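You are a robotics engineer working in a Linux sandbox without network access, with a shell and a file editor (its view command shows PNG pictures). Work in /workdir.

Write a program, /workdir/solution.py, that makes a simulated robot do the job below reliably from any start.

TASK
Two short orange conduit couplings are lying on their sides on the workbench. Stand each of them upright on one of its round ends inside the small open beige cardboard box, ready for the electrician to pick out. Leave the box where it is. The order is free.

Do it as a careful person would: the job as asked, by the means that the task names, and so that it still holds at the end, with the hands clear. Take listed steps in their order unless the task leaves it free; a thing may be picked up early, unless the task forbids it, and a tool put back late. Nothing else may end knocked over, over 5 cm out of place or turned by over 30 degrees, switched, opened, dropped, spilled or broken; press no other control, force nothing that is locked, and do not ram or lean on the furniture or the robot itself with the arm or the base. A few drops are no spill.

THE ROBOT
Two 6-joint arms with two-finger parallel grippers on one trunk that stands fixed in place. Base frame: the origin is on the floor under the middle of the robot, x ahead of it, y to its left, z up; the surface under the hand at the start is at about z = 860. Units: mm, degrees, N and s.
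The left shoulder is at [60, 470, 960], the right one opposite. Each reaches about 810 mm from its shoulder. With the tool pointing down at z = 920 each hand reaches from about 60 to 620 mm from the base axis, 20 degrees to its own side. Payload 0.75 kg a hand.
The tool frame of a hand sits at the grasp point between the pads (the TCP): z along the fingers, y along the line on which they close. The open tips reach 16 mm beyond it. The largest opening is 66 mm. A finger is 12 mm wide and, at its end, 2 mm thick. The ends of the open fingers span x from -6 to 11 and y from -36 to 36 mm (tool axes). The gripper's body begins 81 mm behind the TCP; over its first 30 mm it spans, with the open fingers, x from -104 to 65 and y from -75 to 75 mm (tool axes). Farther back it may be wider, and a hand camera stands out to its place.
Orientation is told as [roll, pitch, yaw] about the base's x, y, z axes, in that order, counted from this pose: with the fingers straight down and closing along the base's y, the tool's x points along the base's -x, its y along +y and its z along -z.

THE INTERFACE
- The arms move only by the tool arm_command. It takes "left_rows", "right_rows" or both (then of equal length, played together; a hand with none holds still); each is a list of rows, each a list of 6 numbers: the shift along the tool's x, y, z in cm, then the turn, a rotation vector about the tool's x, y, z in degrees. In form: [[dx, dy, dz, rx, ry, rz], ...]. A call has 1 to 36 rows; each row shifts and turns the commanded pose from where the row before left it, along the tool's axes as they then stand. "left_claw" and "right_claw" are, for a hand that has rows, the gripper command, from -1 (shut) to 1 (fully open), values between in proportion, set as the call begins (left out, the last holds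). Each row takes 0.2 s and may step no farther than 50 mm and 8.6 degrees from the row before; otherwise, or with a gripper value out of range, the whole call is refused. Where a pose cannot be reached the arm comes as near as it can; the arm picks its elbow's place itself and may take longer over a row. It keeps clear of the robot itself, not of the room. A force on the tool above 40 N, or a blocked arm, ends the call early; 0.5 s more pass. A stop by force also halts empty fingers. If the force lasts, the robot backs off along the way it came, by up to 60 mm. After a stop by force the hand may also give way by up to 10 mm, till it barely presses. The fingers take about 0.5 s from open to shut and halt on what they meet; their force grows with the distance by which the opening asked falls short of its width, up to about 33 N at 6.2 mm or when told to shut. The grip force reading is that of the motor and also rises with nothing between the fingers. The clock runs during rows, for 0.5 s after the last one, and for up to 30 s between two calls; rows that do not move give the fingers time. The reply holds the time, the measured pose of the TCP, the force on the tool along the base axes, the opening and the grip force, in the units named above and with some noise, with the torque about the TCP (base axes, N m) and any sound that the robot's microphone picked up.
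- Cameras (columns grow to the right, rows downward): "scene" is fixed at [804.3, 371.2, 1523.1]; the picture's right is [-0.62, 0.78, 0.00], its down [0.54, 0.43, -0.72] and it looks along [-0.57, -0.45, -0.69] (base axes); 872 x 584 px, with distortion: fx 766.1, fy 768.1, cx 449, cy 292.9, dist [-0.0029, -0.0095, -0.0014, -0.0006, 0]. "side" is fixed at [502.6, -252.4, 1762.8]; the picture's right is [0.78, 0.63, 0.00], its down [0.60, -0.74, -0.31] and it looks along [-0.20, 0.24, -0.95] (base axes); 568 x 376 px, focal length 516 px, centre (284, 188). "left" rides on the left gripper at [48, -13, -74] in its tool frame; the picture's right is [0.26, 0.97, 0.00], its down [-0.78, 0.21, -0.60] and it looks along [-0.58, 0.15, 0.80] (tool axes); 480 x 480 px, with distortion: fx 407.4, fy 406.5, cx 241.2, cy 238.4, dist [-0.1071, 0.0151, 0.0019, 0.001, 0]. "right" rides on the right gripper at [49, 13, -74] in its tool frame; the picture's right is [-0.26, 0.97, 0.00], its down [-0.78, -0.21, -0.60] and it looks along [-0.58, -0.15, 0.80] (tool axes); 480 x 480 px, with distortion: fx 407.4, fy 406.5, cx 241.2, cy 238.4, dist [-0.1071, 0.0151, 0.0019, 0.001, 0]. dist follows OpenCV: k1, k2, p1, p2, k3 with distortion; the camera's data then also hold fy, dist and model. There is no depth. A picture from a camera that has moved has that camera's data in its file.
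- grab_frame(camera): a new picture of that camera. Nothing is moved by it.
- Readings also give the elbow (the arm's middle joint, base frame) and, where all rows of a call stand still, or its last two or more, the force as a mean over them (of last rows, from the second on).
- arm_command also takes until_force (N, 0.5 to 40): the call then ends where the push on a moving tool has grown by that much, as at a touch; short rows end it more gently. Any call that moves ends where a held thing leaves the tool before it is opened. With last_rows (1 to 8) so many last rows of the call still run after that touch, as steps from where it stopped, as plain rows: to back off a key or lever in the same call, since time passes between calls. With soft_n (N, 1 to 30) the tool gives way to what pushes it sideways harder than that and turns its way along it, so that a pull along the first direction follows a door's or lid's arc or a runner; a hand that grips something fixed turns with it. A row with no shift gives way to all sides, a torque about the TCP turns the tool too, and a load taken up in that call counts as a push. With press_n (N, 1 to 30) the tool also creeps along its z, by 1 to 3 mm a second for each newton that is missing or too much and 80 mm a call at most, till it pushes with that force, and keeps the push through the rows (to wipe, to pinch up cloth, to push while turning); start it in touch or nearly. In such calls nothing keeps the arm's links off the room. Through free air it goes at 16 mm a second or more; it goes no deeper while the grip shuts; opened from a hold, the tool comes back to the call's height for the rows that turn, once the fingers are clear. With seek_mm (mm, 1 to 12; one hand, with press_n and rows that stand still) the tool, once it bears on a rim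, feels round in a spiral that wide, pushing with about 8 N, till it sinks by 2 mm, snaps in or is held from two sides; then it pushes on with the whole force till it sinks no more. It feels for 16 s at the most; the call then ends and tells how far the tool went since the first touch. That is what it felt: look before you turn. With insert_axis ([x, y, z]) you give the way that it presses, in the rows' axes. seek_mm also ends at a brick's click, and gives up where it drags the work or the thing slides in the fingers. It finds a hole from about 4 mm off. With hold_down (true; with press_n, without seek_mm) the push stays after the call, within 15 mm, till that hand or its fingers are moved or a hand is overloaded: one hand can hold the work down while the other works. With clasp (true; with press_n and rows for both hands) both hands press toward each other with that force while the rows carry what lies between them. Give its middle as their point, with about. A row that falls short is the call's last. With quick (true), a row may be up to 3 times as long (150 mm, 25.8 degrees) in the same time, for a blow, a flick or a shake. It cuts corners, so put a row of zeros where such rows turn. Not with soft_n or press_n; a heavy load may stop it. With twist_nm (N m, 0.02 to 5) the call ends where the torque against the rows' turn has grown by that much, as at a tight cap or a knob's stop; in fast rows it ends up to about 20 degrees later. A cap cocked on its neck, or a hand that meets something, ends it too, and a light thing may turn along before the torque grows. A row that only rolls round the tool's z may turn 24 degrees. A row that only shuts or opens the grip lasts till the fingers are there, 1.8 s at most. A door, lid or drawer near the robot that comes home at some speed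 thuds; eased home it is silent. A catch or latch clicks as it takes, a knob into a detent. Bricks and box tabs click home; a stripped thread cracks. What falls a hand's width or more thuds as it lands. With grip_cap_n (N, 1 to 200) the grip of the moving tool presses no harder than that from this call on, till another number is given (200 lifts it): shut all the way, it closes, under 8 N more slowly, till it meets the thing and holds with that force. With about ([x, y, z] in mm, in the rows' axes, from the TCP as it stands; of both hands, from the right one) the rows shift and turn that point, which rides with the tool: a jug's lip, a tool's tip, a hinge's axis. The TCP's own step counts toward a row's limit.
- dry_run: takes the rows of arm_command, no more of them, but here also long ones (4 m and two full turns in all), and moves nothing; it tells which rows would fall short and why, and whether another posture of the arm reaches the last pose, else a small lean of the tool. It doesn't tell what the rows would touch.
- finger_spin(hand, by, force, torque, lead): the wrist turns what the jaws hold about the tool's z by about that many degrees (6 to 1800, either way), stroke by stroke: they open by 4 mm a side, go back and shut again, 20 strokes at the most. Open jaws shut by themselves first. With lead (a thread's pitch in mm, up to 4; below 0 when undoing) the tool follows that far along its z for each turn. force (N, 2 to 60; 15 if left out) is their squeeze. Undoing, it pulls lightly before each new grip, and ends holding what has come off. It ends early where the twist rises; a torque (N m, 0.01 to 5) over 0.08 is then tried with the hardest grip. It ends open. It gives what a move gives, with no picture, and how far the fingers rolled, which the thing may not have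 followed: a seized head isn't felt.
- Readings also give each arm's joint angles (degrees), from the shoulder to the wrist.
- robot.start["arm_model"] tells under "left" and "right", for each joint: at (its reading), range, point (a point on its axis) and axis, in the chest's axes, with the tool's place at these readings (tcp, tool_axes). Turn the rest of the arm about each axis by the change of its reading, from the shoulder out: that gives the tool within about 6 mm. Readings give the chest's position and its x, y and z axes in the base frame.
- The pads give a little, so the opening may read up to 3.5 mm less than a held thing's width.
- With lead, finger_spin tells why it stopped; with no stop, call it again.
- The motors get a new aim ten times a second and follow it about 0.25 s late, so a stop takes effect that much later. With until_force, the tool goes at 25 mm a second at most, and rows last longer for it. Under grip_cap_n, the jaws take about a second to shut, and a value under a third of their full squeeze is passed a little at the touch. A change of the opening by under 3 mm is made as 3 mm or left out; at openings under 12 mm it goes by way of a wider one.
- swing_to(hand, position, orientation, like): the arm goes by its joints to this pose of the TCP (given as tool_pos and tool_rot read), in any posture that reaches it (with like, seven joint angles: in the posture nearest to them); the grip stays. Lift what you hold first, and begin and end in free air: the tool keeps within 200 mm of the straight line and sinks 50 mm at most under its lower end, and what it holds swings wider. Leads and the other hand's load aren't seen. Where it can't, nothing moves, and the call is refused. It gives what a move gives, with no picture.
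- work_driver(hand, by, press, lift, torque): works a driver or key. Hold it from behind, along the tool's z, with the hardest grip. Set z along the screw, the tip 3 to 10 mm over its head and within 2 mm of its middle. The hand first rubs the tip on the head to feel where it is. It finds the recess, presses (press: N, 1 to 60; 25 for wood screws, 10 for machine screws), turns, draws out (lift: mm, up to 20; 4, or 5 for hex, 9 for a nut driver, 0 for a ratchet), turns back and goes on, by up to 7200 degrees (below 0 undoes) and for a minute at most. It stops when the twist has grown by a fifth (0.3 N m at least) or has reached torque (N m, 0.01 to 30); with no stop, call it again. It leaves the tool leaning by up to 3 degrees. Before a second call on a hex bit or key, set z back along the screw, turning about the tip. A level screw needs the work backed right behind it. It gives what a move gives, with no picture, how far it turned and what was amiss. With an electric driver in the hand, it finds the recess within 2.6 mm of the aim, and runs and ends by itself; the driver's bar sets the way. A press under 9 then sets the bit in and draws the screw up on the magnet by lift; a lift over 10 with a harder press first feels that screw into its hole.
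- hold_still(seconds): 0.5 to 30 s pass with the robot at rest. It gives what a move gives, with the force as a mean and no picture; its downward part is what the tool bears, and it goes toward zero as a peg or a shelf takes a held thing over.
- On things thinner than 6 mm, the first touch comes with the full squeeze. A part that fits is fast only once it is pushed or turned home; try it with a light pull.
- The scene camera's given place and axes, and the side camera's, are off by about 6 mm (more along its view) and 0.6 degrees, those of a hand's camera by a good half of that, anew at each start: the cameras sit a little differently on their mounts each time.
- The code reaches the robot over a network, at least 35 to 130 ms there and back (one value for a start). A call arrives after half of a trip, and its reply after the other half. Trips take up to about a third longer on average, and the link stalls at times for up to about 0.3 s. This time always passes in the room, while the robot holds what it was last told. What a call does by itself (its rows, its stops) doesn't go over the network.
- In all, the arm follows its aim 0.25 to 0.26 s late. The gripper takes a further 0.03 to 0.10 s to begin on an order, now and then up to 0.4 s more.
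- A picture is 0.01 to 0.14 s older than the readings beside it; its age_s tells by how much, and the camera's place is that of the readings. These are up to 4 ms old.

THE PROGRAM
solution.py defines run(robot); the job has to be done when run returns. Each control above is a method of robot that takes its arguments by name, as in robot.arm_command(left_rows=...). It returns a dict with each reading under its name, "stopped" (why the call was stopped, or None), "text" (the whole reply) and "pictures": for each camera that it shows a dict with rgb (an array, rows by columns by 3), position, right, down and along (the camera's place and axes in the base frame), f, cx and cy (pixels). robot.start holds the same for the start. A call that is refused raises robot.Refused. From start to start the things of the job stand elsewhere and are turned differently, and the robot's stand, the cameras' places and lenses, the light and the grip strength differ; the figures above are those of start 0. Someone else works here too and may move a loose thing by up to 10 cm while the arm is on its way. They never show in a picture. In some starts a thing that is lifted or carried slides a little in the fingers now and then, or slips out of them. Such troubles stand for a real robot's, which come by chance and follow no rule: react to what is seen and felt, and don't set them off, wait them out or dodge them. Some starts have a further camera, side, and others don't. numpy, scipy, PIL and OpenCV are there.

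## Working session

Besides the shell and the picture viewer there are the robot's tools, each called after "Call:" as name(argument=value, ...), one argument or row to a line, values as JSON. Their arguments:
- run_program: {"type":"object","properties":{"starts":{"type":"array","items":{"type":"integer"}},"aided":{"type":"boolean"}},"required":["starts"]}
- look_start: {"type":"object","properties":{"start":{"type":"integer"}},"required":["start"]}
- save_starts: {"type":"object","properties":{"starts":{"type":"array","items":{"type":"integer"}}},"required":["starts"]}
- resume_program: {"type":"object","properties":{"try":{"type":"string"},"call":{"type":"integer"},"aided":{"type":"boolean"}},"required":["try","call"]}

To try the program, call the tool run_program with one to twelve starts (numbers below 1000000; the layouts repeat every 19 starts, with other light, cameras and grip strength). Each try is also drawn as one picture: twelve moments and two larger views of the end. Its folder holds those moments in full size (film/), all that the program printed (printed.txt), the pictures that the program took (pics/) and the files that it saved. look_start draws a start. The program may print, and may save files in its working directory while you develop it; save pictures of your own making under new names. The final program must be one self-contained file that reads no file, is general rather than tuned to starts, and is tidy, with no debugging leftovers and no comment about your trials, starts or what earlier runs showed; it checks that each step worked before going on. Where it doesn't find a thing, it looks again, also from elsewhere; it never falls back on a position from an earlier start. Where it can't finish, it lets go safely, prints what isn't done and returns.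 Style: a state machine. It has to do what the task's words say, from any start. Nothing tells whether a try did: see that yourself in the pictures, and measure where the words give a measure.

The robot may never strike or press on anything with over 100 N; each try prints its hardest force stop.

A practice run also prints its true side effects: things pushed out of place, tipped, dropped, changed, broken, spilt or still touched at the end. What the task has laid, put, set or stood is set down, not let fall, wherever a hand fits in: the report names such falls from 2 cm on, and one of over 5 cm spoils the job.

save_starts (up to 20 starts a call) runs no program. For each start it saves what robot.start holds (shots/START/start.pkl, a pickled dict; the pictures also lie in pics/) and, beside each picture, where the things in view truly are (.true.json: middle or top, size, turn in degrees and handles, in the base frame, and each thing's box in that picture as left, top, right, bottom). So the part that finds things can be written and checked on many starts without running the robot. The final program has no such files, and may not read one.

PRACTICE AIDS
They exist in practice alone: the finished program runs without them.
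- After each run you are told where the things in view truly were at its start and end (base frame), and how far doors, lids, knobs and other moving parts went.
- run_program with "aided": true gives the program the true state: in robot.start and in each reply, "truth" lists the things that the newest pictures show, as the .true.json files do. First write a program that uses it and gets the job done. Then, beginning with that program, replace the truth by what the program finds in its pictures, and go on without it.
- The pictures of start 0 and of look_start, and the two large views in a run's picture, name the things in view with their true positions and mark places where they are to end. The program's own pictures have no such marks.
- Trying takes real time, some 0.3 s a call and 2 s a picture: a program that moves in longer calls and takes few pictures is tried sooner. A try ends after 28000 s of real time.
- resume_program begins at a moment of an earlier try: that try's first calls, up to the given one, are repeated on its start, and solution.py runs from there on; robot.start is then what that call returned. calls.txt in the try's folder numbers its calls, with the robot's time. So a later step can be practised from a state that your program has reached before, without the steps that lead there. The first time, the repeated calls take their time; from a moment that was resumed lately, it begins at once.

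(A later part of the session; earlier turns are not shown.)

```bash
cd /workdir && grep -v "seen\|mouth\|fit" runs/016_start954/log.txt | cut -c1-220 | sed -n 1,260p
```

```text
[0#0] STATE calibrate 
[62#30] calib 1101 0.89 0.6 [219 124 182 214 121 142 154  33 171 217  76 183 114] [ 0.3  0.2 -0.1 -0.8  1.2 -2.2 -0.5  1.3  0.9  0.  -0.1 -0.   1.4 -0.6 -0.7  0.1  0.1  0. ] [-0.7 -0.3  0.1  2.2  1.8  0.3  0.3 -1.1  0.2 
[62#30]     box (B(348.1 48.2 117.5) 0.71)
[62#30] STATE locate c[468, 7, 873] y-130.0 t0 s[353, 48, 885] y-62.0 t0 c[578, 43, 873] y-65.0 t0
[72#37]     box (B(348.2 48.3 117.7) 0.76)
[72#37]   observe 4 B(348.2 48.3 117.7) C(463.0 7.5 873.0|0.65 0.76 0.00) C(573.0 43.3 873.0|-0.42 0.91 0.00) 2
[72#37] STATE map_bench c[468, 7, 873] y-130.0 t0 s[353, 48, 885] y-62.0 t0 c[578, 43, 873] y-65.0 t0
[78#41] STATE choose c[468, 7, 873] y-130.0 t0 s[353, 48, 885] y-62.0 t0 c[578, 43, 873] y-65.0 t0
[78#41]   pick right -51 lie[463.   7.] tilt 39 op 46 cl [ 4 11 20 92] c 3.2 q [51. 35. 82. -4. 22.  2.]
[78#41] STATE reach c[468, 7, 873] y-130.0 t0 s[353, 48, 885] y-62.0 t0 c[578, 43, 873] y-65.0 t0
[90#44]     box (B(348.8 48.7 117.2) 0.79)
[90#44]     gone? [[0.5799999833106995, 0.0], [0.9900000095367432, 0.0]]
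[90#44]     gone? [[1.0, 0.0], [1.0, 0.0]]
[92#45] STATE take c[468, 7, 873] y-130.0 t0 s[353, 48, 885] y-62.0 t0 c[578, 43, 873] y-65.0 t0
[92#45]    settle [ 0.4 -0.3  2.5] [ 0.1 -0.3  0.2]
[93#46]    settle [-0.2 -1.7 -1.9] [ 0.  -0.3  0.1]
[94#47]    settle [-0.2 -0.7 -1.9] [-0.4  0.1  0.1]
[94#48]    settle [ 0.1 -0.8 -0.7] [-0.6  0.1 -0. ]
[96#49]    settle [ 0.7 -0.2  1.4] [ 0.2 -0.2 -0.3]
[98#50]    settle [-1.   1.5 -0.2] [0.2 0.3 0.1]
[98#51]    settle [-1.  -1.  -2.7] [0.1 0.5 0.2]
[99#52]    settle [0.3 0.1 0.4] [0.1 0.3 0.1]
[100#53]    low [0.8 0.4 2.4]
[101#54]    low [-0.3 -0.3  0.7]
[104#55]   gripped 25.6 C(-3.9 -0.1 15.5|-0.78 0.00 0.63)
[106#56] STATE carry c[467, 7, 935] y-130.0 t0 s[353, 48, 885] y-62.0 t0 c[578, 43, 873] y-65.0 t0
[106#57]     grasp [-1.6  0.6 -0.4  0.3 -0.3  0.3] 0.58
[106#57]   held 25.6 C(-3.9 -0.0 15.5|0.78 -0.00 -0.63) C(-5.0 0.0 14.4|0.78 0.00 -0.63) C(461.4 7.9 935.6|-0.64 -0.77 0.00) c[467, 8, 936] y-130.0 t0 s[353, 48, 885] y-62.0 t0 c[578, 43, 873] y-65.0 t0
[106#57]   place right -51 stand[312. -56.] tilt 51 op 46 cl [15 13 16 99] c 2.0 q [ 77.  47.  63. -46.  96. -57.]
[111#58] STATE aim c[317, -57, 945] y-77.0 t90 s[353, 48, 885] y-62.0 t0 c[578, 43, 873] y-65.0 t0
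[111#59]     grasp [-0.1  0.3 -2.4  0.1  1.8  0.2] 0.61
[111#59]   held 25.6 C(-5.0 0.0 14.4|0.78 0.00 -0.63) C(-3.8 0.0 12.2|0.76 0.00 -0.65) C(310.9 -55.4 947.7|-0.02 0.01 1.00) c[317, -57, 945] y-71.0 t90 s[353, 48, 885] y-62.0 t0 c[578, 43, 873] y-65.0 t0
[111#60]     box (B(349.0 48.1 117.6) 0.64)
[111#60]     gone? [[0.0, 0.0], [1.0, 0.0]]
[111#60] STATE set_down c[317, -58, 944] y-38.0 t90 s[353, 48, 885] y-62.0 t0 c[578, 43, 873] y-65.0 t0
[111#60]    settle [-1.3  0.7  1.5] [-0.7 -1.   0.1]
[112#61]    settle [-0.9  0.5 -2.7] [-0.7 -0.9  0.2]
[113#62]    settle [ 0.2 -0.6 -2.7] [-1.2 -0.5  0.2]
[114#63]    settle [-0.8  0.3 -2.2] [ 0.2  0.1 -0.1]
[115#64]    settle [-0.3 -0.5 -0.2] [-0.   0.2  0.1]
[116#65]    settle [ 0.1 -0.7  1.7] [ 0.2 -0.  -0.2]
[118#66]    settle [ 0.2 -0.4  0.4] [ 0.1 -0.1 -0.2]
[119#67]    low [ 0.6 -0.5  3.1]
[120#68]    low [ 0.8 -0.4  3. ]
[121#69]    low [0.8 0.  2.9]
[121#69]   down c[319, -58, 883] y-63.0 t89 s[353, 48, 885] y-62.0 t0 c[578, 43, 873] y-65.0 t0
[124#71] STATE locate c[319, -58, 883] y178.0 t90 s[353, 48, 885] y-62.0 t0 c[578, 43, 873] y-65.0 t0
[135#79]     box (B(348.4 48.4 117.4) 0.78)
[135#79]   observe 4 B(348.4 48.4 117.4) C(312.7 -57.5 882.5|0.00 0.00 1.00) C(572.7 43.4 873.0|-0.42 0.91 0.00) 2
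[135#79] STATE choose c[319, -58, 883] y178.0 t90 s[353, 48, 885] y-62.0 t0 c[578, 43, 873] y-65.0 t0
[135#79]   pick left 20 stand[313. -57.] tilt 20 op 46 cl [28 89 14 99] c 1.4 q [64. 36. 67.  0. 55.  5.]
[135#79] STATE reach c[319, -58, 883] y178.0 t90 s[353, 48, 885] y-62.0 t0 c[578, 43, 873] y-65.0 t0
[153#83]     box (B(348.6 48.5 117.3) 0.73)
[153#83]     gone? [[0.7099999785423279, 0.0], [1.0, 0.0]]
[153#83]     gone? [[0.0, 0.0], [1.0, 0.0]]
[155#84] STATE take c[319, -58, 883] y178.0 t90 s[353, 48, 885] y-62.0 t0 c[578, 43, 873] y-65.0 t0
[155#84]    settle [-0.2 -0.9  1.5] [-0.3  0.1  0.1]
[156#85]    settle [0.4 0.3 1. ] [-0.1 -0.2 -0.1]
[157#86]    settle [ 0.1  0.7 -0.4] [-0.1 -0.2 -0.1]
[158#87]    low [-0.4  1.5 -2.1]
[161#88]   gripped 26.2 C(5.6 -0.3 21.3|-0.33 0.00 -0.94)
[163#89] STATE carry c[319, -58, 950] y-173.0 t90 s[353, 48, 885] y-62.0 t0 c[578, 43, 873] y-65.0 t0
[163#90]     grasp [ 1.1  0.5 -1.   1.  -3.3 -0.1] 0.7
[163#90]   held 26.2 C(5.6 -0.0 21.3|-0.33 0.00 -0.94) C(7.0 0.0 20.8|-0.27 0.00 -0.96) C(313.0 -56.3 949.5|-0.03 0.05 1.00) c[319, -58, 950] y-178.0 t90 s[353, 48, 885] y-62.0 t0 c[578, 43, 873] y-65.0 t0
[163#90]   place left 16 box[-22.   0.] tilt 16 op 36 cl [31 97  2 99] c 0.5 q [55. 29. 80.  3. 55. -6.]
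[166#91] STATE aim c[365, 24, 952] y-65.0 t87 s[353, 48, 885] y-62.0 t0 c[578, 43, 873] y-65.0 t0
[173#94] INJECT drop c[350, 30, 877] y-76.0 t32 s[353, 48, 885] y-62.0 t0 c[578, 43, 873] y-65.0 t0
[173#94] STATE lost c[350, 30, 877] y-76.0 t32 s[353, 48, 885] y-62.0 t0 c[578, 43, 873] y-65.0 t0
[175#95] SETBACK a coupling slipped out of the fingers
[175#95] STATE locate c[350, 30, 877] y-76.0 t32 s[353, 48, 885] y-62.0 t0 c[578, 43, 873] y-65.0 t0
[184#101]     box (B(348.5 47.6 117.4) 0.73)
[184#101]   observe 3 B(348.5 47.6 117.4) C(573.8 42.9 873.0|-0.42 0.91 0.00) C(344.4 31.4 877.0|-0.21 0.98 0.00) 2
[184#101] STATE choose c[350, 30, 877] y-76.0 t32 s[353, 48, 885] y-62.0 t0 c[578, 43, 873] y-65.0 t0
[184#101]   pick left -41 lie[574.  43.] tilt 49 op 46 cl [ 4 19 92 99] c 5.0 q [ 31.  43.  72.  52.  31. -68.]
[184#101] STATE reach c[350, 30, 877] y-76.0 t32 s[353, 48, 885] y-62.0 t0 c[578, 43, 873] y-65.0 t0
[196#104]     box (B(350.6 45.2 117.9) 0.08) (B(594.3 55.4 54.8) 0.18)
[196#104]     gone? [[0.0, 0.0], [1.0, 0.0]]
[196#104]     gone? [[0.0, 0.0], [0.0, 0.0]]
[198#105] STATE take c[350, 30, 877] y-76.0 t32 s[353, 48, 885] y-62.0 t0 c[578, 43, 873] y-65.0 t0
[198#105]    settle [ 21.9 -12.4  45.2] [ 5.7  7.2 -4.8]
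[200#106]    settle [ 21.9 -12.4  45.2] [ 5.7  7.2 -4.8]
[200#107]    settle [ 21.9 -12.4  45.2] [ 5.7  7.2 -4.8]
[201#108]    settle [ 21.9 -12.4  45.2] [ 5.7  7.2 -4.8]
[202#109]    settle [ 21.9 -12.4  45.2] [ 5.7  7.2 -4.8]
[203#110]    settled [ 21.9 -12.4  45.2]
[205#111] SETBACK a coupling could not be gripped
[205#111] STATE locate c[350, 30, 877] y-76.0 t32 s[353, 48, 885] y-62.0 t0 c[578, 43, 873] y-65.0 t0
[206#113] STOP left None ['left hand out of reach, approached as far as the arm can: row 2 (row 2: joint 3 at its end (1 is at the shoulder); short by 6.0 mm and 3.0 degrees)'] [ 33.2  55.9  20.8  23.5  72.9 -42. ] 44.8
[210#117] STOP left None ['left hand out of reach, approached as far as the arm can: row 4 (row 4: joint 3 at its end (1 is at the shoulder); short by 8.0 mm and 6.0 degrees)'] [ 36.8  55.8  19.4  12.   74.8 -52.6] 65.7
[213#120] STOP left None ['left hand out of reach, approached as far as the arm can: row 5 (row 5: joint 3 at its end (1 is at the shoulder); short by 4.0 mm and 3.0 degrees)'] [ 41.9  54.7  19.2  -3.8  77.  -68.8] 65.7
[220#126]     box (B(349.1 47.4 118.2) 0.71)
[220#126]   observe 6 B(349.1 47.4 118.2) C(575.9 41.0 873.0|-0.43 0.90 0.00) C(345.7 31.5 877.0|-0.25 0.97 0.00) 2
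[220#126] STATE choose c[350, 30, 877] y-76.0 t32 s[353, 48, 885] y-62.0 t0 c[578, 43, 873] y-65.0 t0
[220#126]   pick left 51 lie[576.  41.] tilt 39 op 46 cl [ 4 26 92 99] c 5.2 q [ 33.  47.  61.  30.  40. 135.]
[220#126] STATE reach c[350, 30, 877] y-76.0 t32 s[353, 48, 885] y-62.0 t0 c[578, 43, 873] y-65.0 t0
[239#130]     box (B(342.9 46.5 120.7) 0.09) (B(594.3 56.2 54.0) 0.17)
[239#130]     gone? [[0.9700000286102295, 0.0], [0.9200000166893005, 0.019999999552965164]]
[239#130]     gone? [[0.0, 0.0], [0.0, 0.0]]
[242#131] STATE take c[350, 30, 877] y-76.0 t32 s[353, 48, 885] y-62.0 t0 c[578, 43, 873] y-65.0 t0
[242#131]    settle [13.4 -6.6 23.5] [ 4.3  3.7 -2.9]
[243#132]    settle [13.4 -6.6 23.5] [ 4.3  3.7 -2.9]
[244#133]    settle [13.4 -6.6 23.5] [ 4.3  3.7 -2.9]
[245#134]    settle [13.4 -6.6 23.5] [ 4.3  3.7 -2.9]
[246#135]    settle [13.4 -6.6 23.5] [ 4.3  3.7 -2.9]
[247#136]    settled [13.4 -6.6 23.5]
[248#137] SETBACK a coupling could not be gripped
[248#137] STATE locate c[350, 30, 877] y-76.0 t32 s[353, 48, 885] y-62.0 t0 c[578, 43, 873] y-65.0 t0
[249#139] STOP left None ['left hand out of reach, approached as far as the arm can: row 1 (row 1: joint 3 at its end (1 is at the shoulder); short by 12.0 mm and 2.0 degrees)'] [ 33.3  57.6  18.9  20.9  73.4 147.8] 45.4
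[253#143] STOP left None ['left hand out of reach, approached as far as the arm can: row 4 (row 4: joint 3 at its end (1 is at the shoulder); short by 20.0 mm and 2.0 degrees)'] [ 38.4  55.   19.   17.   80.  149.7] 65.9
[255#146] STOP left None ['left hand out of reach, approached as far as the arm can: row 3 (row 3: joint 3 at its end (1 is at the shoulder); short by 10.0 mm and 1.0 degrees)'] [ 42.6  53.5  20.   14.   84.5 151.1] 65.9
[257#149] STOP left None ['left hand out of reach, approached as far as the arm can: row 3 (row 3: joint 3 at its end (1 is at the shoulder); short by 19.0 mm and 5.0 degrees)'] [ 45.8  53.1  18.9  12.6  88.8 145.4] 65.9
[260#152] STOP left None ['left hand out of reach, approached as far as the arm can: row 2 (row 2: joint 3 at its end (1 is at the shoulder); short by 10.0 mm and 2.0 degrees)'] [ 47.6  50.4  20.1  11.7  91.4 140.9] 65.9
[262#155] STOP left None ['left hand out of reach, approached as far as the arm can: row 3 (row 3: joint 3 at its end (1 is at the shoulder); short by 9.0 mm and 3.0 degrees)'] [ 51.2  49.   20.4   8.9  95.8 129.7] 65.9
[263#157]     box (B(348.6 46.2 117.2) 0.53)
[263#157]   observe 7 B(348.6 46.2 117.2) C(573.8 42.7 873.0|-0.42 0.91 0.00) C(342.5 41.7 877.0|-0.25 0.97 0.00) 1
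[265#158] STOP left None ['left hand out of reach, approached as far as the arm can: row 2 (row 2: joint 3 at its end (1 is at the shoulder); short by 9.0 mm and 3.0 degrees)'] [ 51.2  49.   20.   15.2  90.3 123.8] 65.9
[268#161] STOP left None ['left hand out of reach, approached as far as the arm can: row 3 (row 3: joint 3 at its end (1 is at the shoulder); short by 13.0 mm and 5.0 degrees)'] [ 56.3  48.9  19.8   5.1  84.9 133.4] 65.9
[270#164] STOP left None ['left hand out of reach, approached as far as the arm can: row 3 (row 3: joint 3 at its end (1 is at the shoulder); short by 6.0 mm and 2.0 degrees)'] [ 62.   52.2  16.2  -5.7  80.4 143.3] 65.9
[271#167]     box (B(348.2 47.3 117.1) 0.69)
[271#167]   observe 10 B(348.2 47.3 117.1) C(345.5 30.6 877.0|-0.23 0.97 0.00) C(573.8 42.7 873.0|-0.42 0.91 0.00) 2
[271#167] STATE choose c[350, 30, 877] y-76.0 t32 s[353, 48, 885] y-62.0 t0 c[578, 43, 873] y-65.0 t0
[271#167]   pick left -56 lie[574.  43.] tilt 34 op 46 cl [ 4 45 95 99] c 5.7 q [ 34.  50.  51.  22.  49. -38.]
[271#167] STATE reach c[350, 30, 877] y-76.0 t32 s[353, 48, 885] y-62.0 t0 c[578, 43, 873] y-65.0 t0
[285#170]     box (B(349.0 48.4 117.4) 0.08) (B(595.6 54.9 61.0) 0.18)
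[285#170]     gone? [[0.0, 0.0], [0.0, 0.0]]
[285#170]     gone? [[0.46000000834465027, 0.0], [1.0, 0.0]]
[287#171] STATE take c[350, 30, 877] y-76.0 t32 s[353, 48, 885] y-62.0 t0 c[578, 43, 873] y-65.0 t0
[287#171]    settle [ 6.5 -3.9 10.6] [ 2.2  2.2 -0.8]
[288#172]    settle [ 6.3 -4.1 10.8] [ 2.2  2.2 -0.8]
[289#173]    settle [ 6.3 -4.1 10.8] [ 2.2  2.2 -0.8]
[290#174]    settle [ 6.3 -4.1 10.8] [ 2.2  2.2 -0.8]
[291#175]    settle [ 6.3 -4.1 10.8] [ 2.2  2.2 -0.8]
[292#176]    settled [ 6.3 -4.1 10.8]
[293#177] SETBACK a coupling could not be gripped
[293#177] STATE locate c[350, 30, 877] y-76.0 t32 s[353, 48, 885] y-62.0 t0 c[578, 43, 873] y-65.0 t0
[294#179] STOP left None ['left hand out of reach, approached as far as the arm can: row 2 (row 2: joint 3 at its end (1 is at the shoulder); short by 17.0 mm and 6.0 degrees)'] [ 36.3  56.7  21.2  15.1  75.2 -32.7] 44.8
[298#183] STOP left None ['left hand out of reach, approached as far as the arm can: row 2 (row 2: joint 3 at its end (1 is at the shoulder); short by 17.0 mm and 6.0 degrees)'] [ 38.4  55.6  20.   11.7  77.3 -35.4] 65.9
[300#186] STOP left None ['left hand out of reach, approached as far as the arm can: row 2 (row 2: joint 3 at its end (1 is at the shoulder); short by 9.0 mm and 3.0 degrees)'] [ 40.8  55.1  19.    8.4  80.6 -41.3] 65.9
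[303#189] STOP left None ['left hand out of reach, approached as far as the arm can: row 3 (row 3: joint 3 at its end (1 is at the shoulder); short by 10.0 mm and 6.0 degrees)'] [ 41.6  51.9  20.2   1.6  82.1 -50.1] 65.9
[305#192] STOP left None ['left hand out of reach, approached as far as the arm can: row 4 (row 4: joint 3 at its end (1 is at the shoulder); short by 3.0 mm and 3.0 degrees)'] [ 45.   54.7  16.3  -9.4  84.5 -64.5] 65.9
[312#198]     box (B(348.9 47.2 117.7) 0.76)
[312#198]   observe 8 B(348.9 47.2 117.7) C(575.1 41.8 873.0|-0.41 0.91 0.00) C(345.2 31.0 877.0|-0.23 0.97 0.00) 2
[312#198] STATE choose c[350, 30, 877] y-76.0 t32 s[353, 48, 885] y-62.0 t0 c[578, 43, 873] y-65.0 t0
[312#198]   pick left -41 lie[575.  42.] tilt 49 op 46 cl [ 4 19 93 99] c 6.6 q [ 31.  44.  71.  52.  32. -68.]
[312#198] STATE reach c[350, 30, 877] y-76.0 t32 s[353, 48, 885] y-62.0 t0 c[578, 43, 873] y-65.0 t0
[326#201]     box (B(348.4 48.8 116.2) 0.22) (B(595.2 -89.8 84.7) 0.31)
[326#201]     gone? [[0.0, 0.0], [0.9800000190734863, 0.0]]
[326#201]     gone? [[0.0, 0.0], [0.0, 0.0]]
[328#202] STATE take c[350, 30, 877] y-76.0 t32 s[353, 48, 885] y-62.0 t0 c[578, 43, 873] y-65.0 t0
[328#202]    settle [ 21.4 -10.7  25.9] [ 7.5  6.5 -6.4]
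[329#203]    settle [ 21.4 -10.7  25.9] [ 7.5  6.5 -6.4]
[330#204]    settle [ 21.4 -10.7  25.9] [ 7.5  6.5 -6.4]
[331#205]    settle [ 21.4 -10.7  25.9] [ 7.5  6.5 -6.4]
[332#206]    settle [ 21.4 -10.7  25.9] [ 7.5  6.5 -6.4]
[333#207]    settled [ 21.4 -10.7  25.9]
[335#208] SETBACK a coupling could not be gripped
[335#208] STATE locate c[350, 30, 877] y-76.0 t32 s[353, 48, 885] y-62.0 t0 c[578, 43, 873] y-65.0 t0
[336#210] STOP left None ['left hand out of reach, approached as far as the arm can: row 2 (row 2: joint 3 at its end (1 is at the shoulder); short by 4.0 mm and 3.0 degrees)'] [ 32.2  58.   19.8  24.5  72.6 -45.9] 44.8
[340#214] STOP left None ['left hand out of reach, approached as far as the arm can: row 4 (row 4: joint 3 at its end (1 is at the shoulder); short by 4.0 mm and 3.0 degrees)'] [ 36.7  56.7  20.3  10.8  73.8 -57.8] 65.9
[342#217] STOP left None ['left hand out of reach, approached as far as the arm can: row 4 (row 4: joint 3 at its end (1 is at the shoulder); short by 4.0 mm and 3.0 degrees)'] [ 40.9  54.2  20.9  -2.1  75.1 -70.2] 65.9
[345#220] STOP left None ['left hand out of reach, approached as far as the arm can: row 3 (row 3: joint 3 at its end (1 is at the shoulder); short by 19.0 mm and 6.0 degrees)'] [ 43.7  53.1  20.4  -3.4  81.2 -79.2] 65.9
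[347#223] STOP left None ['left hand out of reach, approached as far as the arm can: row 2 (row 2: joint 3 at its end (1 is at the shoulder); short by 9.0 mm and 3.0 degrees)'] [ 46.5  52.2  19.8  -6.1  83.8 -85.7] 65.9
[349#226] STOP left None ['left hand out of reach, approached as far as the arm can: row 2 (row 2: joint 3 at its end (1 is at the shoulder); short by 8.0 mm and 3.0 degrees)'] [ 49.1  51.7  18.8  -8.8  86.  -92.1] 65.9
[352#229] STOP left None ['left hand out of reach, approached as far as the arm can: row 2 (row 2: joint 3 at its end (1 is at the shoulder); short by 10.0 mm and 3.0 degrees)'] [ 49.2  49.6  20.5  -6.5  90.2 -99. ] 65.9
[354#232] STOP left None ['left hand out of reach, approached as far as the arm can: row 2 (row 2: joint 3 at its end (1 is at the shoulder); short by 13.0 mm and 6.0 degrees)'] [  50.7   49.9   18.8   -8.4   91.8 -103.5
[356#235] STOP left None ['left hand out of reach, approached as far as the arm can: row 2 (row 2: joint 3 at its end (1 is at the shoulder); short by 15.0 mm and 6.0 degrees)'] [ 50.9  48.6  19.9  -7.4  92.8 -97.4] 65.9
[357#237]     box (B(348.0 46.0 117.6) 0.21) (B(573.0 -100.6 46.3) 0.42)
[357#237]   observe 10 None C(574.7 41.7 873.0|-0.43 0.90 0.00) 1
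[360#238] STOP left None ['left hand out of reach, approached as far as the arm can: row 3 (row 3: joint 3 at its end (1 is at the shoulder); short by 4.0 mm and 3.0 degrees)'] [  53.    49.    20.2  -17.7   85.2 -102.8]
[363#241] STOP left None ['left hand out of reach, approached as far as the arm can: row 3 (row 3: joint 3 at its end (1 is at the shoulder); short by 3.0 mm and 3.0 degrees)'] [  53.7   48.    20.5  -21.8   78.3 -114.7]
[365#244] STOP left None ['left hand out of reach, approached as far as the arm can: row 3 (row 3: joint 3 at its end (1 is at the shoulder); short by 8.0 mm and 6.0 degrees)'] [  54.2   47.6   19.7  -24.6   73.7 -124.8]
[366#246]     box (B(350.9 47.5 117.4) 0.28) (B(577.1 -97.9 113.2) 0.36)
[366#246]   observe 13 None C(574.7 42.1 873.0|-0.42 0.91 0.00) 1
[370#247] STOP left None ['left hand out of reach, approached as far as the arm can: row 3 (row 3: joint 3 at its end (1 is at the shoulder); short by 19.0 mm and 5.0 degrees)'] [  51.5   47.    18.9  -18.    81.  -133.1
[373#250] STOP left None ['left hand out of reach, approached as far as the arm can: row 3 (row 3: joint 3 at its end (1 is at the shoulder); short by 9.0 mm and 3.0 degrees)'] [  48.9   46.6   19.5  -13.4   88.  -122.7]
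[375#253] STOP left None ['left hand out of reach, approached as far as the arm can: row 2 (row 2: joint 3 at its end (1 is at the shoulder); short by 16.0 mm and 4.0 degrees)'] [  51.4   47.1   17.4  -17.3   90.5 -124. 
[376#256]     box (B(349.1 47.4 117.4) 0.75)
[376#256]   observe 16 B(349.1 47.4 117.4) C(574.9 42.2 873.0|-0.42 0.91 0.00) C(344.5 30.6 877.0|-0.21 0.98 0.00) 2
[376#256] STATE choose c[350, 30, 877] y-76.0 t32 s[353, 48, 885] y-62.0 t0 c[578, 43, 873] y-65.0 t0
[376#256]   pick left 51 lie[575.  42.] tilt 39 op 46 cl [ 4 26 93 99] c 6.2 q [ 33.  47.  61.  31.  41. 133.]
[376#256] STATE reach c[350, 30, 877] y-76.0 t32 s[353, 48, 885] y-62.0 t0 c[578, 43, 873] y-65.0 t0
[393#260]     box (B(347.0 49.5 115.3) 0.07) (B(600.8 66.3 22.7) 0.16)
[393#260]     gone? [[1.0, 0.0], [0.9900000095367432, 0.0]]
[393#260]     gone? [[0.0, 0.0], [0.0, 0.0]]
[396#261] STATE take c[350, 30, 877] y-76.0 t32 s[353, 48, 885] y-62.0 t0 c[578, 43, 873] y-65.0 t0
[396#261]    settle [13.2 -6.6 44.8] [ 3.6  1.5 -3.5]
[397#262]    settle [13.2 -6.6 44.8] [ 3.6  1.5 -3.5]
[398#263]    settle [13.2 -6.6 44.8] [ 3.6  1.5 -3.5]
[399#264]    settle [13.2 -6.6 44.8] [ 3.6  1.5 -3.5]
[400#265]    settle [13.2 -6.6 44.8] [ 3.6  1.5 -3.5]
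[401#266]    settled [13.2 -6.6 44.8]
[402#267] SETBACK a coupling could not be gripped
[402#267] STATE locate c[350, 30, 877] y-76.0 t32 s[353, 48, 885] y-62.0 t0 c[578, 43, 873] y-65.0 t0
[403#269] STOP left None ['left hand out of reach, approached as far as the arm can: row 1 (row 1: joint 3 at its end (1 is at the shoulder); short by 8.0 mm and 2.0 degrees)'] [ 33.2  55.6  19.7  21.2  73.3 145.8] 44.8
[407#273] STOP left None ['left hand out of reach, approached as far as the arm can: row 3 (row 3: joint 3 at its end (1 is at the shoulder); short by 10.0 mm and 1.0 degrees)'] [ 37.5  53.7  18.7  17.   79.3 151. ] 65.9
[409#276] STOP left None ['left hand out of reach, approached as far as the arm can: row 3 (row 3: joint 3 at its end (1 is at the shoulder); short by 10.0 mm and 1.0 degrees)'] [ 41.8  52.9  18.7  13.9  84.4 152.2] 65.9
[412#279] STOP left None ['left hand out of reach, approached as far as the arm can: row 2 (row 2: joint 3 at its end (1 is at the shoulder); short by 10.0 mm and 2.0 degrees)'] [ 44.3  51.9  18.   12.4  87.1 150.1] 65.9
[414#282] STOP left None ['left hand out of reach, approached as far as the arm can: row 2 (row 2: joint 3 at its end (1 is at the shoulder); short by 10.0 mm and 2.0 degrees)'] [ 46.2  50.8  18.8  11.8  90.5 145.3] 65.9
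[416#285] STOP left None ['left hand out of reach, approached as far as the arm can: row 2 (row 2: joint 3 at its end (1 is at the shoulder); short by 8.0 mm and 3.0 degrees)'] [ 48.1  50.1  18.7  10.9  92.8 139.2] 65.9
[420#289]     box (B(348.4 46.8 117.9) 0.66)
[420#289]   observe 8 B(348.4 46.8 117.9) C(574.0 42.6 873.0|-0.42 0.91 0.00) C(348.4 34.1 877.0|-0.49 0.87 0.00) 1
[432#292] STOP left stopped in row 36 (left hand): the arm was blocked; the commanded pose is now the measured one [] [ 22.5  26.9  21.4   5.5 116.7   9.5] 65.9
[442#297]     box (B(348.4 47.7 116.8) 0.73)
[442#297]   observe 10 B(348.4 47.7 116.8) C(573.9 42.7 873.0|-0.42 0.91 0.00) C(345.4 31.3 877.0|-0.26 0.97 0.00) 2
[442#297] STATE choose c[350, 30, 877] y-76.0 t32 s[353, 48, 885] y-62.0 t0 c[578, 43, 873] y-65.0 t0
[442#297]   pick left -56 lie[574.  43.] tilt 34 op 46 cl [ 4 45 96 99] c 7.4 q [ 34.  50.  51.  23.  50. -38.]
[442#297] STATE reach c[350, 30, 877] y-76.0 t32 s[353, 48, 885] y-62.0 t0 c[578, 43, 873] y-65.0 t0
[459#301]     box (B(347.4 47.9 117.1) 0.18) (B(596.3 57.8 55.5) 0.17)
[459#301]     gone? [[0.7099999785423279, 0.0], [0.9900000095367432, 0.0]]
[459#301]     gone? [[0.0, 0.0], [0.0, 0.0]]
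[461#302] STATE take c[350, 30, 877] y-76.0 t32 s[353, 48, 885] y-62.0 t0 c[578, 43, 873] y-65.0 t0
[461#302]    settle [ 1.5 -0.6  1.4] [-0.1 -0.6 -0.1]
[462#303]    settle [-0.3  0.9 -1.5] [-0.1 -0.6 -0. ]
[463#304]    settle [0.2 0.4 0.7] [-0.1 -0.6 -0. ]
[465#305]    settle [-0.1 -0.1  0.8] [-0.1 -0.3 -0.2]
[466#306]    settle [ 0.3 -0.7 -0.5] [-0.1  0.1  0. ]
[467#307]    low [-0.  -0.4  0.9]
[469#308]   gripped 25.6 C(-1.6 0.2 13.2|0.83 -0.00 -0.56)
[472#309] STATE carry c[350, 30, 877] y-76.0 t32 s[353, 48, 885] y-62.0 t0 c[579, 43, 935] y-65.0 t0
[472#310]     grasp [ 0.   0.2 -0.6  0.1 -1.6  0. ] 0.7
[472#310]   held 25.6 C(-1.6 0.0 13.2|0.83 -0.00 -0.56) C(-1.2 0.0 12.6|0.85 0.00 -0.53) C(574.6 42.9 935.2|-0.41 0.91 -0.02) c[350, 30, 877] y-76.0 t32 s[353, 48, 885] y-62.0 t0 c[579, 43, 935] y-65.0 t0
[472#310]   place left -58 lie[468.  64.] tilt 32 op 46 cl [ 5 48 40 79] c 4.7 q [ 35.  36.  76.  34.  51. -70.]
[474#311] STATE aim c[350, 30, 877] y-76.0 t32 s[353, 48, 885] y-62.0 t0 c[475, 65, 934] y-89.0 t2
[474#312]     grasp [-0.2  0.3 -0.3 -0.1 -1.  -0. ] 0.7
[474#312]   held 25.6 C(-1.2 0.0 12.6|0.85 0.00 -0.53) C(-1.3 0.0 12.3|0.85 -0.00 -0.52) C(469.5 65.0 934.1|0.00 1.00 -0.01) c[350, 30, 877] y-76.0 t32 s[353, 48, 885] y-62.0 t0 c[475, 65, 934] y-89.0 t2
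[474#313]     box (B(349.7 48.3 118.5) 0.38) (B(622.5 -93.9 82.7) 0.28)
[474#313]     gone? [[0.0, 0.0], [0.30000001192092896, 0.0]]
[474#313] STATE set_down c[350, 30, 877] y-76.0 t32 s[353, 48, 885] y-62.0 t0 c[475, 65, 934] y-89.0 t2
[474#313]    settle [ 1.5  1.1 -2.5] [-0.7 -0.  -0. ]
[476#314]    settle [-0.   1.1 -0.4] [-0.5  0.2  0. ]
[477#315]    settle [1.2 0.8 1.9] [-0.3 -0.3  0.1]
[478#316]    settle [-0.1 -0.3  0.4] [-0.3 -0.4  0.1]
[480#317]    settle [-0.5 -0.7  1.7] [-0.4 -0.3 -0.1]
[481#318]    low [-1.1 -0.4  1.2]
[482#319]    low [ 0.4 -0.6  0.9]
[482#319]   down c[350, 30, 877] y-76.0 t32 s[353, 48, 885] y-62.0 t0 c[474, 63, 874] y-89.0 t2
[485#321] STATE locate c[350, 30, 877] y-76.0 t32 s[353, 48, 885] y-62.0 t0 c[473, 63, 873] y-89.0 t0
[496#329]     box (B(348.1 47.9 117.7) 0.8)
[496#329]   observe 4 B(348.1 47.9 117.7) C(345.0 30.8 877.0|-0.23 0.97 0.00) C(468.7 64.1 873.0|-0.01 1.00 0.00) 2
[496#329] STATE choose c[350, 30, 877] y-76.0 t32 s[353, 48, 885] y-62.0 t0 c[473, 63, 873] y-89.0 t0
[496#329]   pick right -36 lie[469.  64.] tilt 54 op 46 cl [ 4  9 24 59] c 4.0 q [ 42.  49.  64.  58.  43. -87.]
[496#329] STATE reach c[350, 30, 877] y-76.0 t32 s[353, 48, 885] y-62.0 t0 c[473, 63, 873] y-89.0 t0
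[514#333]     box (B(350.1 48.6 119.9) 0.45) (B(440.9 92.9 116.0) 0.22)
[514#333]     gone? [[0.0, 0.0], [0.5799999833106995, 0.0]]
[514#333]     gone? [[0.33000001311302185, 0.0], [1.0, 0.0]]
[517#334] STATE take c[350, 30, 877] y-76.0 t32 s[353, 48, 885] y-62.0 t0 c[473, 63, 873] y-89.0 t0
[517#334]    settle [-1.2  2.6 -0.4] [-0.1 -0.3  0.6]
[518#335]    settle [-0.9  1.3 -2.3] [-0.1 -0.1  0.6]
[518#336]    settle [-0.1  0.8  1.3] [-0.1 -0.1  0.8]
[520#337]    settle [ 0.8 -0.8  0.6] [-0.2 -0.2  0.3]
[521#338]    settle [0.5 0.4 0.6] [-0.1 -0.3  0.1]
[522#339]    low [0.  0.1 0.1]
[525#340]   gripped 25.6 C(-5.4 0.1 20.7|-0.59 0.00 0.81)
[527#341] STATE carry c[350, 30, 877] y-76.0 t32 s[353, 48, 885] y-62.0 t0 c[472, 64, 936] y-90.0 t1
[527#342]     grasp [-2.5  0.5 -3.1  0.2 -0.4  0.1] 0.77
[527#342]   held 25.6 C(-5.4 0.0 20.7|0.59 -0.00 -0.81) C(-6.0 0.0 16.7|0.59 0.00 -0.80) C(466.9 61.9 936.8|0.01 -1.00 -0.01) c[350, 30, 877] y-76.0 t32 s[353, 48, 885] y-62.0 t0 c[472, 64, 936] y-90.0 t1
[527#342]   place right -36 stand[480.  16.] tilt 36 op 46 cl [25 41 15 49] c 3.4 q [  55.   42.   65.  -26.   41. -141.]
[532#343] STATE aim c[350, 30, 877] y-76.0 t32 s[353, 48, 885] y-62.0 t0 c[486, 17, 941] y-33.0 t90
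[532#344]     grasp [0.3 0.1 0.9 0.2 1.1 0.2] 0.78
[532#344]   held 25.6 C(-6.0 0.0 16.7|0.59 0.00 -0.80) C(-6.2 0.0 17.6|0.58 0.00 -0.82) C(480.3 17.4 943.4|-0.01 -0.00 1.00) c[350, 30, 877] y-76.0 t32 s[353, 48, 885] y-62.0 t0 c[486, 17, 941] y-33.0 t90
```

```bash
cd /workdir && cat src/p1_base.py src/p2_arm.py
```

```text
"""Stand two orange conduit couplings upright in the small cardboard box.

The arms and cameras are first calibrated against the grain of the bench.  Each
coupling is then brought to the box by a planned chain of pick-and-place steps,
every one of which is checked with the cameras.  Units: mm, degrees, base frame.
"""
from dataclasses import dataclass, replace

import cv2
import numpy as np
from scipy import ndimage
from scipy.optimize import least_squares, minimize
from scipy.spatial.transform import Rotation

BENCH_Z = 860.0
BENCH_AREA = (180.0, 900.0, -620.0, 480.0)      # x and y limits of the mapped area
WORK_AREA = (180.0, 800.0, -560.0, 480.0)       # and of the part that the hands can reach
BENCH_MIDDLE = np.array([490.0, -40.0, BENCH_Z])
RADIUS, LENGTH = 13.0, 45.0                     # a coupling
BOX_SIZE, BOX_WALL = (85.0, 70.0, 50.0), 3.0
BOX_INNER = np.array(BOX_SIZE[:2]) / 2 - BOX_WALL
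RIM_Z, FLOOR_Z = BENCH_Z + BOX_SIZE[2], BENCH_Z + 4.0
COUPLINGS = 2
FULL_OPENING, GRIP_FORCE = 66.0, 20.0
GRIP_POINT = np.array([3.0, 0.0, 9.0])          # in the tool frame, between the finger tips
BENCH_GAP, BOX_GAP = 6.0, 3.0                   # room between an open finger and a coupling
HOVER = 64.0                                    # height of approach, clear of the box's rim
DARK = 4.05                                     # log brightness of fingers and black plastic
EDGE_PIXELS = 0.55                              # how far outlines lie inside the true edge

UP = np.array([0.0, 0.0, 1.0])
TOOL_DOWN = np.diag([-1.0, 1.0, -1.0])


# -------------------------------------------------------------------- helpers

def turn(axis, degrees):
    """Rotation matrices about the x (0), y (1) or z (2) axis."""
    angle = np.radians(degrees)
    i, j = (axis + 1) % 3, (axis + 2) % 3
    R = np.zeros(np.shape(angle) + (3, 3))
    R[..., axis, axis] = 1
    R[..., i, i] = R[..., j, j] = np.cos(angle)
    R[..., j, i] = np.sin(angle)
    R[..., i, j] = -np.sin(angle)
    return R


def from_vector(degrees):
    return Rotation.from_rotvec(degrees, degrees=True).as_matrix()


def to_vector(R):
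    return Rotation.from_matrix(R).as_rotvec(degrees=True)


def transposed(R):
    return np.swapaxes(R, -1, -2)


def apply(R, v):
    return (R @ np.asarray(v, float)[..., None])[..., 0]


def norm(v):
    return np.linalg.norm(v, axis=-1)


def heading(v):
    return np.degrees(np.arctan2(v[..., 1], v[..., 0]))


def combinations(*values):
    """Every combination of the given values, as one flat array for each."""
    return [a.ravel() for a in np.meshgrid(*values, indexing="ij")]


def blurred(image, sigma):
    return cv2.GaussianBlur(image.astype(np.float32), (0, 0), sigma)


def descend(cost, start, step):
    """The least cost near a start, by the simplex method."""
    simplex = np.vstack([start, start + step * np.eye(len(start))])
    return minimize(cost, start, method="Nelder-Mead",
                    options={"initial_simplex": simplex, "xatol": step / 15, "fatol": 1e-3})


def frame_along(z, x):
    """Axes with this z, and their x as near to the given one as can be."""
    y = np.cross(z, x)
    if norm(y) < 0.05:
        y = np.cross(z, [1.0, 0.0, 0.0])
    y = y / norm(y)
    return np.column_stack([np.cross(y, z), y, z])


def tool_axes(azimuth, tilt, roll):
    """The tool leaning by tilt from straight down toward azimuth, rolled about its z."""
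    return turn(2, azimuth) @ turn(1, -np.asarray(tilt)) @ TOOL_DOWN @ turn(2, roll)


# ----------------------------------------------------------------------- arms

def finger_points(opening):
    """Points along the four edges of each wedge-shaped finger, in the tool frame."""
    z = np.array([16, 12, 8, 4, 0, -4, -8, -12, -17, -23, -30, -38, -47, -57, -68])
    stations = [-70, -55, -30, -10, 0, 10, 16]
    half = np.interp(z, stations, [32, 32, 23, 14, 10, 7, 6])
    middle = np.interp(z, stations, [0, 0, 0, 1, 2, 3, 3])
    thick = np.interp(z, stations, [30, 30, 25, 15, 9.5, 4.5, 2])
    return [np.vstack([np.column_stack([middle + edge * half, side * (opening / 2 + back), z])
                       for edge in (-1, 1) for back in (0 * thick, thick)]) for side in (-1, 1)]


class Arm:
    """Kinematics, calibration and friction-compensated motion of one arm."""

    ROW_MM, ROW_DEGREES, ROW_JOINT, ROWS_PER_CALL = 45.0, 8.3, 12.0, 36
    STILL = [0.0] * 6
    PARKED = np.array([20.0, -35.0, 115.0, 0.0, 95.0, 0.0])

    def __init__(self, robot, name):
        self.robot, self.name = robot, name
        model = robot.start["arm_model"][name]
        self.joints = np.any(model["axis"], axis=1)
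        at, axis, point, limits = (np.array(model[key], float)[self.joints]
                                   for key in ("at", "axis", "point", "range"))
        upper, fore, hand = point[2] - point[1], point[4] - point[2], model["tcp"] - point[4]
        self.shoulder = point[1] + robot.start["chest position"]
        self.upper, self.fore, self.hand = norm(upper), norm(fore), norm(hand)
        outward = np.cross(axis[1], UP)
        self.crank = np.degrees(np.arctan2(upper @ outward, upper[2])) - at[1]
        self.sign = np.sign([axis[0] @ UP, 1, 1, axis[3] @ fore, 1, axis[5] @ hand])
        self.side = np.sign(self.shoulder[1])
        self.low, self.high = limits[:, 0] + 5, limits[:, 1] - 5
        self.low[2] = self.crank + 29       # the elbow never straightens
        self.low[4] = 10                    # nor does the wrist
        self.errors = np.zeros(18)          # joint zeros, arm base, camera mount
        self.read(robot.start)
        self.aim = self.q.copy()            # the commanded pose, as joint angles
        self.trim = np.zeros(6)             # lag that the friction model has missed
        p, R = self.nominal(self.q)
        camera = View(robot.start["pictures"][name])
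        self.mount = R.T @ (camera.t - p), R.T @ camera.R

    # kinematics

    def links(self, q):
        """Elbow, wrist, TCP and tool axes of the ideal arm."""
        a = np.moveaxis(np.asarray(q) * self.sign, -1, 0)
        waist = turn(2, a[0])
        elbow = self.shoulder + self.upper * (waist @ turn(1, a[1] + self.crank))[..., 2]
        R = waist @ turn(1, a[1] + a[2])
        wrist = elbow + self.fore * R[..., 2]
        R = R @ turn(2, a[3]) @ turn(1, a[4]) @ turn(2, a[5])
        return elbow, wrist, wrist + self.hand * R[..., 2], R

    def nominal(self, q):
        return self.links(q)[2:]

    def nominal_joints(self, p, R):
        """Joint angles of the ideal arm, elbow up and wrist bent forward."""
        w = p - self.hand * R[..., 2] - self.shoulder
        d, a, b = norm(w), self.upper, self.fore
        bend = np.degrees(np.arccos(np.clip((d * d - a * a - b * b) / (2 * a * b), -1, 1)))
        lean = np.degrees(np.arctan2(norm(w[..., :2]), w[..., 2])
                          - np.arccos(np.clip((a * a + d * d - b * b) / (2 * a * d), -1, 1)))
        M = transposed(turn(2, heading(w)) @ turn(1, lean + bend)) @ R
        q = [heading(w), lean - self.crank, bend + self.crank, heading(M[..., 2]),
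             np.degrees(np.arccos(np.clip(M[..., 2, 2], -1, 1))),
             np.degrees(np.arctan2(M[..., 2, 1], -M[..., 2, 0]))]
        return np.stack(q, -1) * self.sign

    def pose(self, q=None):
        """Where the tool truly is at these readings."""
        p, R = self.nominal((self.q if q is None else q) + self.errors[:6])
        base = from_vector(self.errors[9:12])
        return (p - self.shoulder) @ base.T + self.shoulder + self.errors[6:9], base @ R

    def solve(self, p, R):
        """The readings at which the tool truly has this pose."""
        base = from_vector(self.errors[9:12])
        p = (p - self.errors[6:9] - self.shoulder) @ base + self.shoulder
        return self.nominal_joints(p, base.T @ R) - self.errors[:6]

    def allows(self, q):
        inside = ((q > self.low) & (q < self.high)).all(-1)
        return inside & (abs(q[..., 3]) < 110) & (abs(q[..., 0]) < 100)

    def camera(self, p, R):
        """Place and axes of the hand camera when the tool has this pose."""
        return (p + R @ (self.mount[0] + self.errors[12:15]),
                R @ from_vector(self.errors[15:]) @ self.mount[1])

    def joints_of_view(self, view):
        R = view.R @ self.mount[1].T
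        return self.nominal_joints(view.t - R @ self.mount[0], R)

    # motion

    def read(self, reply):
        R = Rotation.from_euler("xyz", reply[self.name + "_tool_rot"], degrees=True).as_matrix()
        self.q = self.nominal_joints(np.array(reply[self.name + "_tool_pos"]), R @ TOOL_DOWN)
        self.width = reply[self.name + "_width"]

    def lead(self, q, way):
        """How far the command must lie ahead of joints that turn this way (-1, 0 or 1)."""
        _, wrist, tcp, _ = self.links(q)
        load = norm(((wrist + tcp) / 2 - self.shoulder)[:2]) / 500
        sag = np.array([0, 0.2 - 1.6 * load, -0.38, 0, 0, 0])
        friction = np.array([0.13, 0.2 + 0.92 * load, 0.48, 0.15, 0.26, 0.2])
        return sag + way * friction + self.trim

    def anchor(self):
        """Make the commanded pose known again, without moving."""
        self.trim = np.zeros(6)
        self.aim = self.q + self.lead(self.q, 0)
        p, R = self.nominal(self.aim)
        like = np.zeros(len(self.joints))
        like[self.joints] = self.q
        angles = Rotation.from_matrix(R @ TOOL_DOWN).as_euler("xyz", degrees=True)
        try:
            self.read(self.robot.swing_to(hand=self.name, position=p.tolist(),
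                                          orientation=angles.tolist(), like=like.tolist()))
        except self.robot.Refused as why:
            LOG('REFUSED', why)  #DEV
            self.aim = self.q.copy()

    def rows_to(self, aim):
        """Rows that lead the commanded pose to aim along a line in joint space."""
        count = 1
        while True:
            p, R = self.nominal(np.linspace(self.aim, aim, count + 1))
            shifts = apply(transposed(R[:-1]), np.diff(p, axis=0))
            turns = to_vector(transposed(R[:-1]) @ R[1:])
            excess = max(norm(shifts).max() / self.ROW_MM, norm(turns).max() / self.ROW_DEGREES,
                         abs(aim - self.aim).max() / count / self.ROW_JOINT)
            if excess <= 1:
                self.aim = aim
                return np.hstack([shifts / 10, turns]).tolist()
            count = max(count + 1, int(count * excess))

    def send(self, rows, **options):
        """Play rows; False if the robot cut them short."""
        for first in range(0, len(rows), self.ROWS_PER_CALL):
            part = rows[first:first + self.ROWS_PER_CALL]
            reply = self.robot.arm_command(**{self.name + "_rows": part}, **options)
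            self.read(reply)
            FORCE(self, reply)  #DEV
            if reply["stopped"] or "out of reach" in reply["text"]:
                LOG('STOP', self.name, reply['stopped'], [l for l in reply['text'].split('\n') if 'reach' in l], self.q, self.width)  #DEV
                self.anchor()
                return False
        return True

    def follow(self, path):
        """Go through joint positions, leading each joint by its lag."""
        self.trim = self.trim * np.exp(-abs(path[-1] - self.q).max() / 40)
        rows, mark = [], self.q
        for q in path:
            way = np.sign(q - mark) * (abs(q - mark) > 0.07)
            mark = np.where(way, q, mark)
            rows += self.rows_to(q + self.lead(q, way))
        if not self.send(rows + [self.STILL]):
            return False
        self.trim = np.clip(self.trim + 0.6 * abs(way) * (path[-1] - self.q), -0.8, 0.8)
        return True

    def slide(self, p, R, step=10.0):
        """Move the tool along a straight line."""
        here, axes = self.pose()
        swing = to_vector(axes.T @ R)
        count = int(max(norm(p - here) / step, norm(swing) / 6)) + 1
        share = np.linspace(0, 1, count + 1)[1:, None]
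        return self.follow(self.solve(here + share * (p - here), axes @ from_vector(share * swing)))

    def settle(self, p, R, tolerance=1.2, weights=(1, 1, 0.5)):
        """Correct what friction has left of the error; False if too much remains."""
        for _ in range(5):
            here, axes = self.pose()
            askew = norm(to_vector(axes.T @ R)) > 1.2
            LOG('   settle', here - p, to_vector(axes @ R.T))  #DEV
            if norm((here - p) * weights) < tolerance and not askew:
                return True
            if not self.follow([self.solve(p, R if askew else axes)]):
                return False
        LOG('   settled', self.pose()[0] - p)  #DEV
        return norm((self.pose()[0] - p) * weights) < 2 * tolerance + 1

    def open_to(self, width):
        claw = float(np.clip(2 * width / FULL_OPENING - 1, -1, 1))
        return self.send([self.STILL] * 3, **{self.name + "_claw": claw})

    def grip(self):
        return self.send([self.STILL] * 5, grip_cap_n=GRIP_FORCE, **{self.name + "_claw": -1.0})

    def look(self):
        view = View(self.robot.grab_frame(camera=self.name)["pictures"][self.name], self)
        view.place()
        return view

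    # shape

    def shape(self, opening):
        """Balls (centres in the tool frame, radii) that outline the hand; fingers come first."""
        rail = [(x, y, -90, 17) for x in (-20, 20) for y in (-60, -36, -12, 12, 36, 60)]
        housing = [(x, y, z, 17) for x, z in ((-94, -111), (-94, -132), (-68, -108), (-45, -105))
                   for y in (-12, 12)]
        camera = [(*(self.mount[0] + [3, 0, -9]), 16)]
        wrist = [(-5, 0, -125, 42), (0, 0, -165, 42), (0, 0, -200, 48)]
        body = np.array(rail + housing + camera + wrist, float)
        fingers = np.vstack(finger_points(opening))
        return np.vstack([fingers, body[:, :3]]), np.append(np.zeros(len(fingers)), body[:, 3])
```

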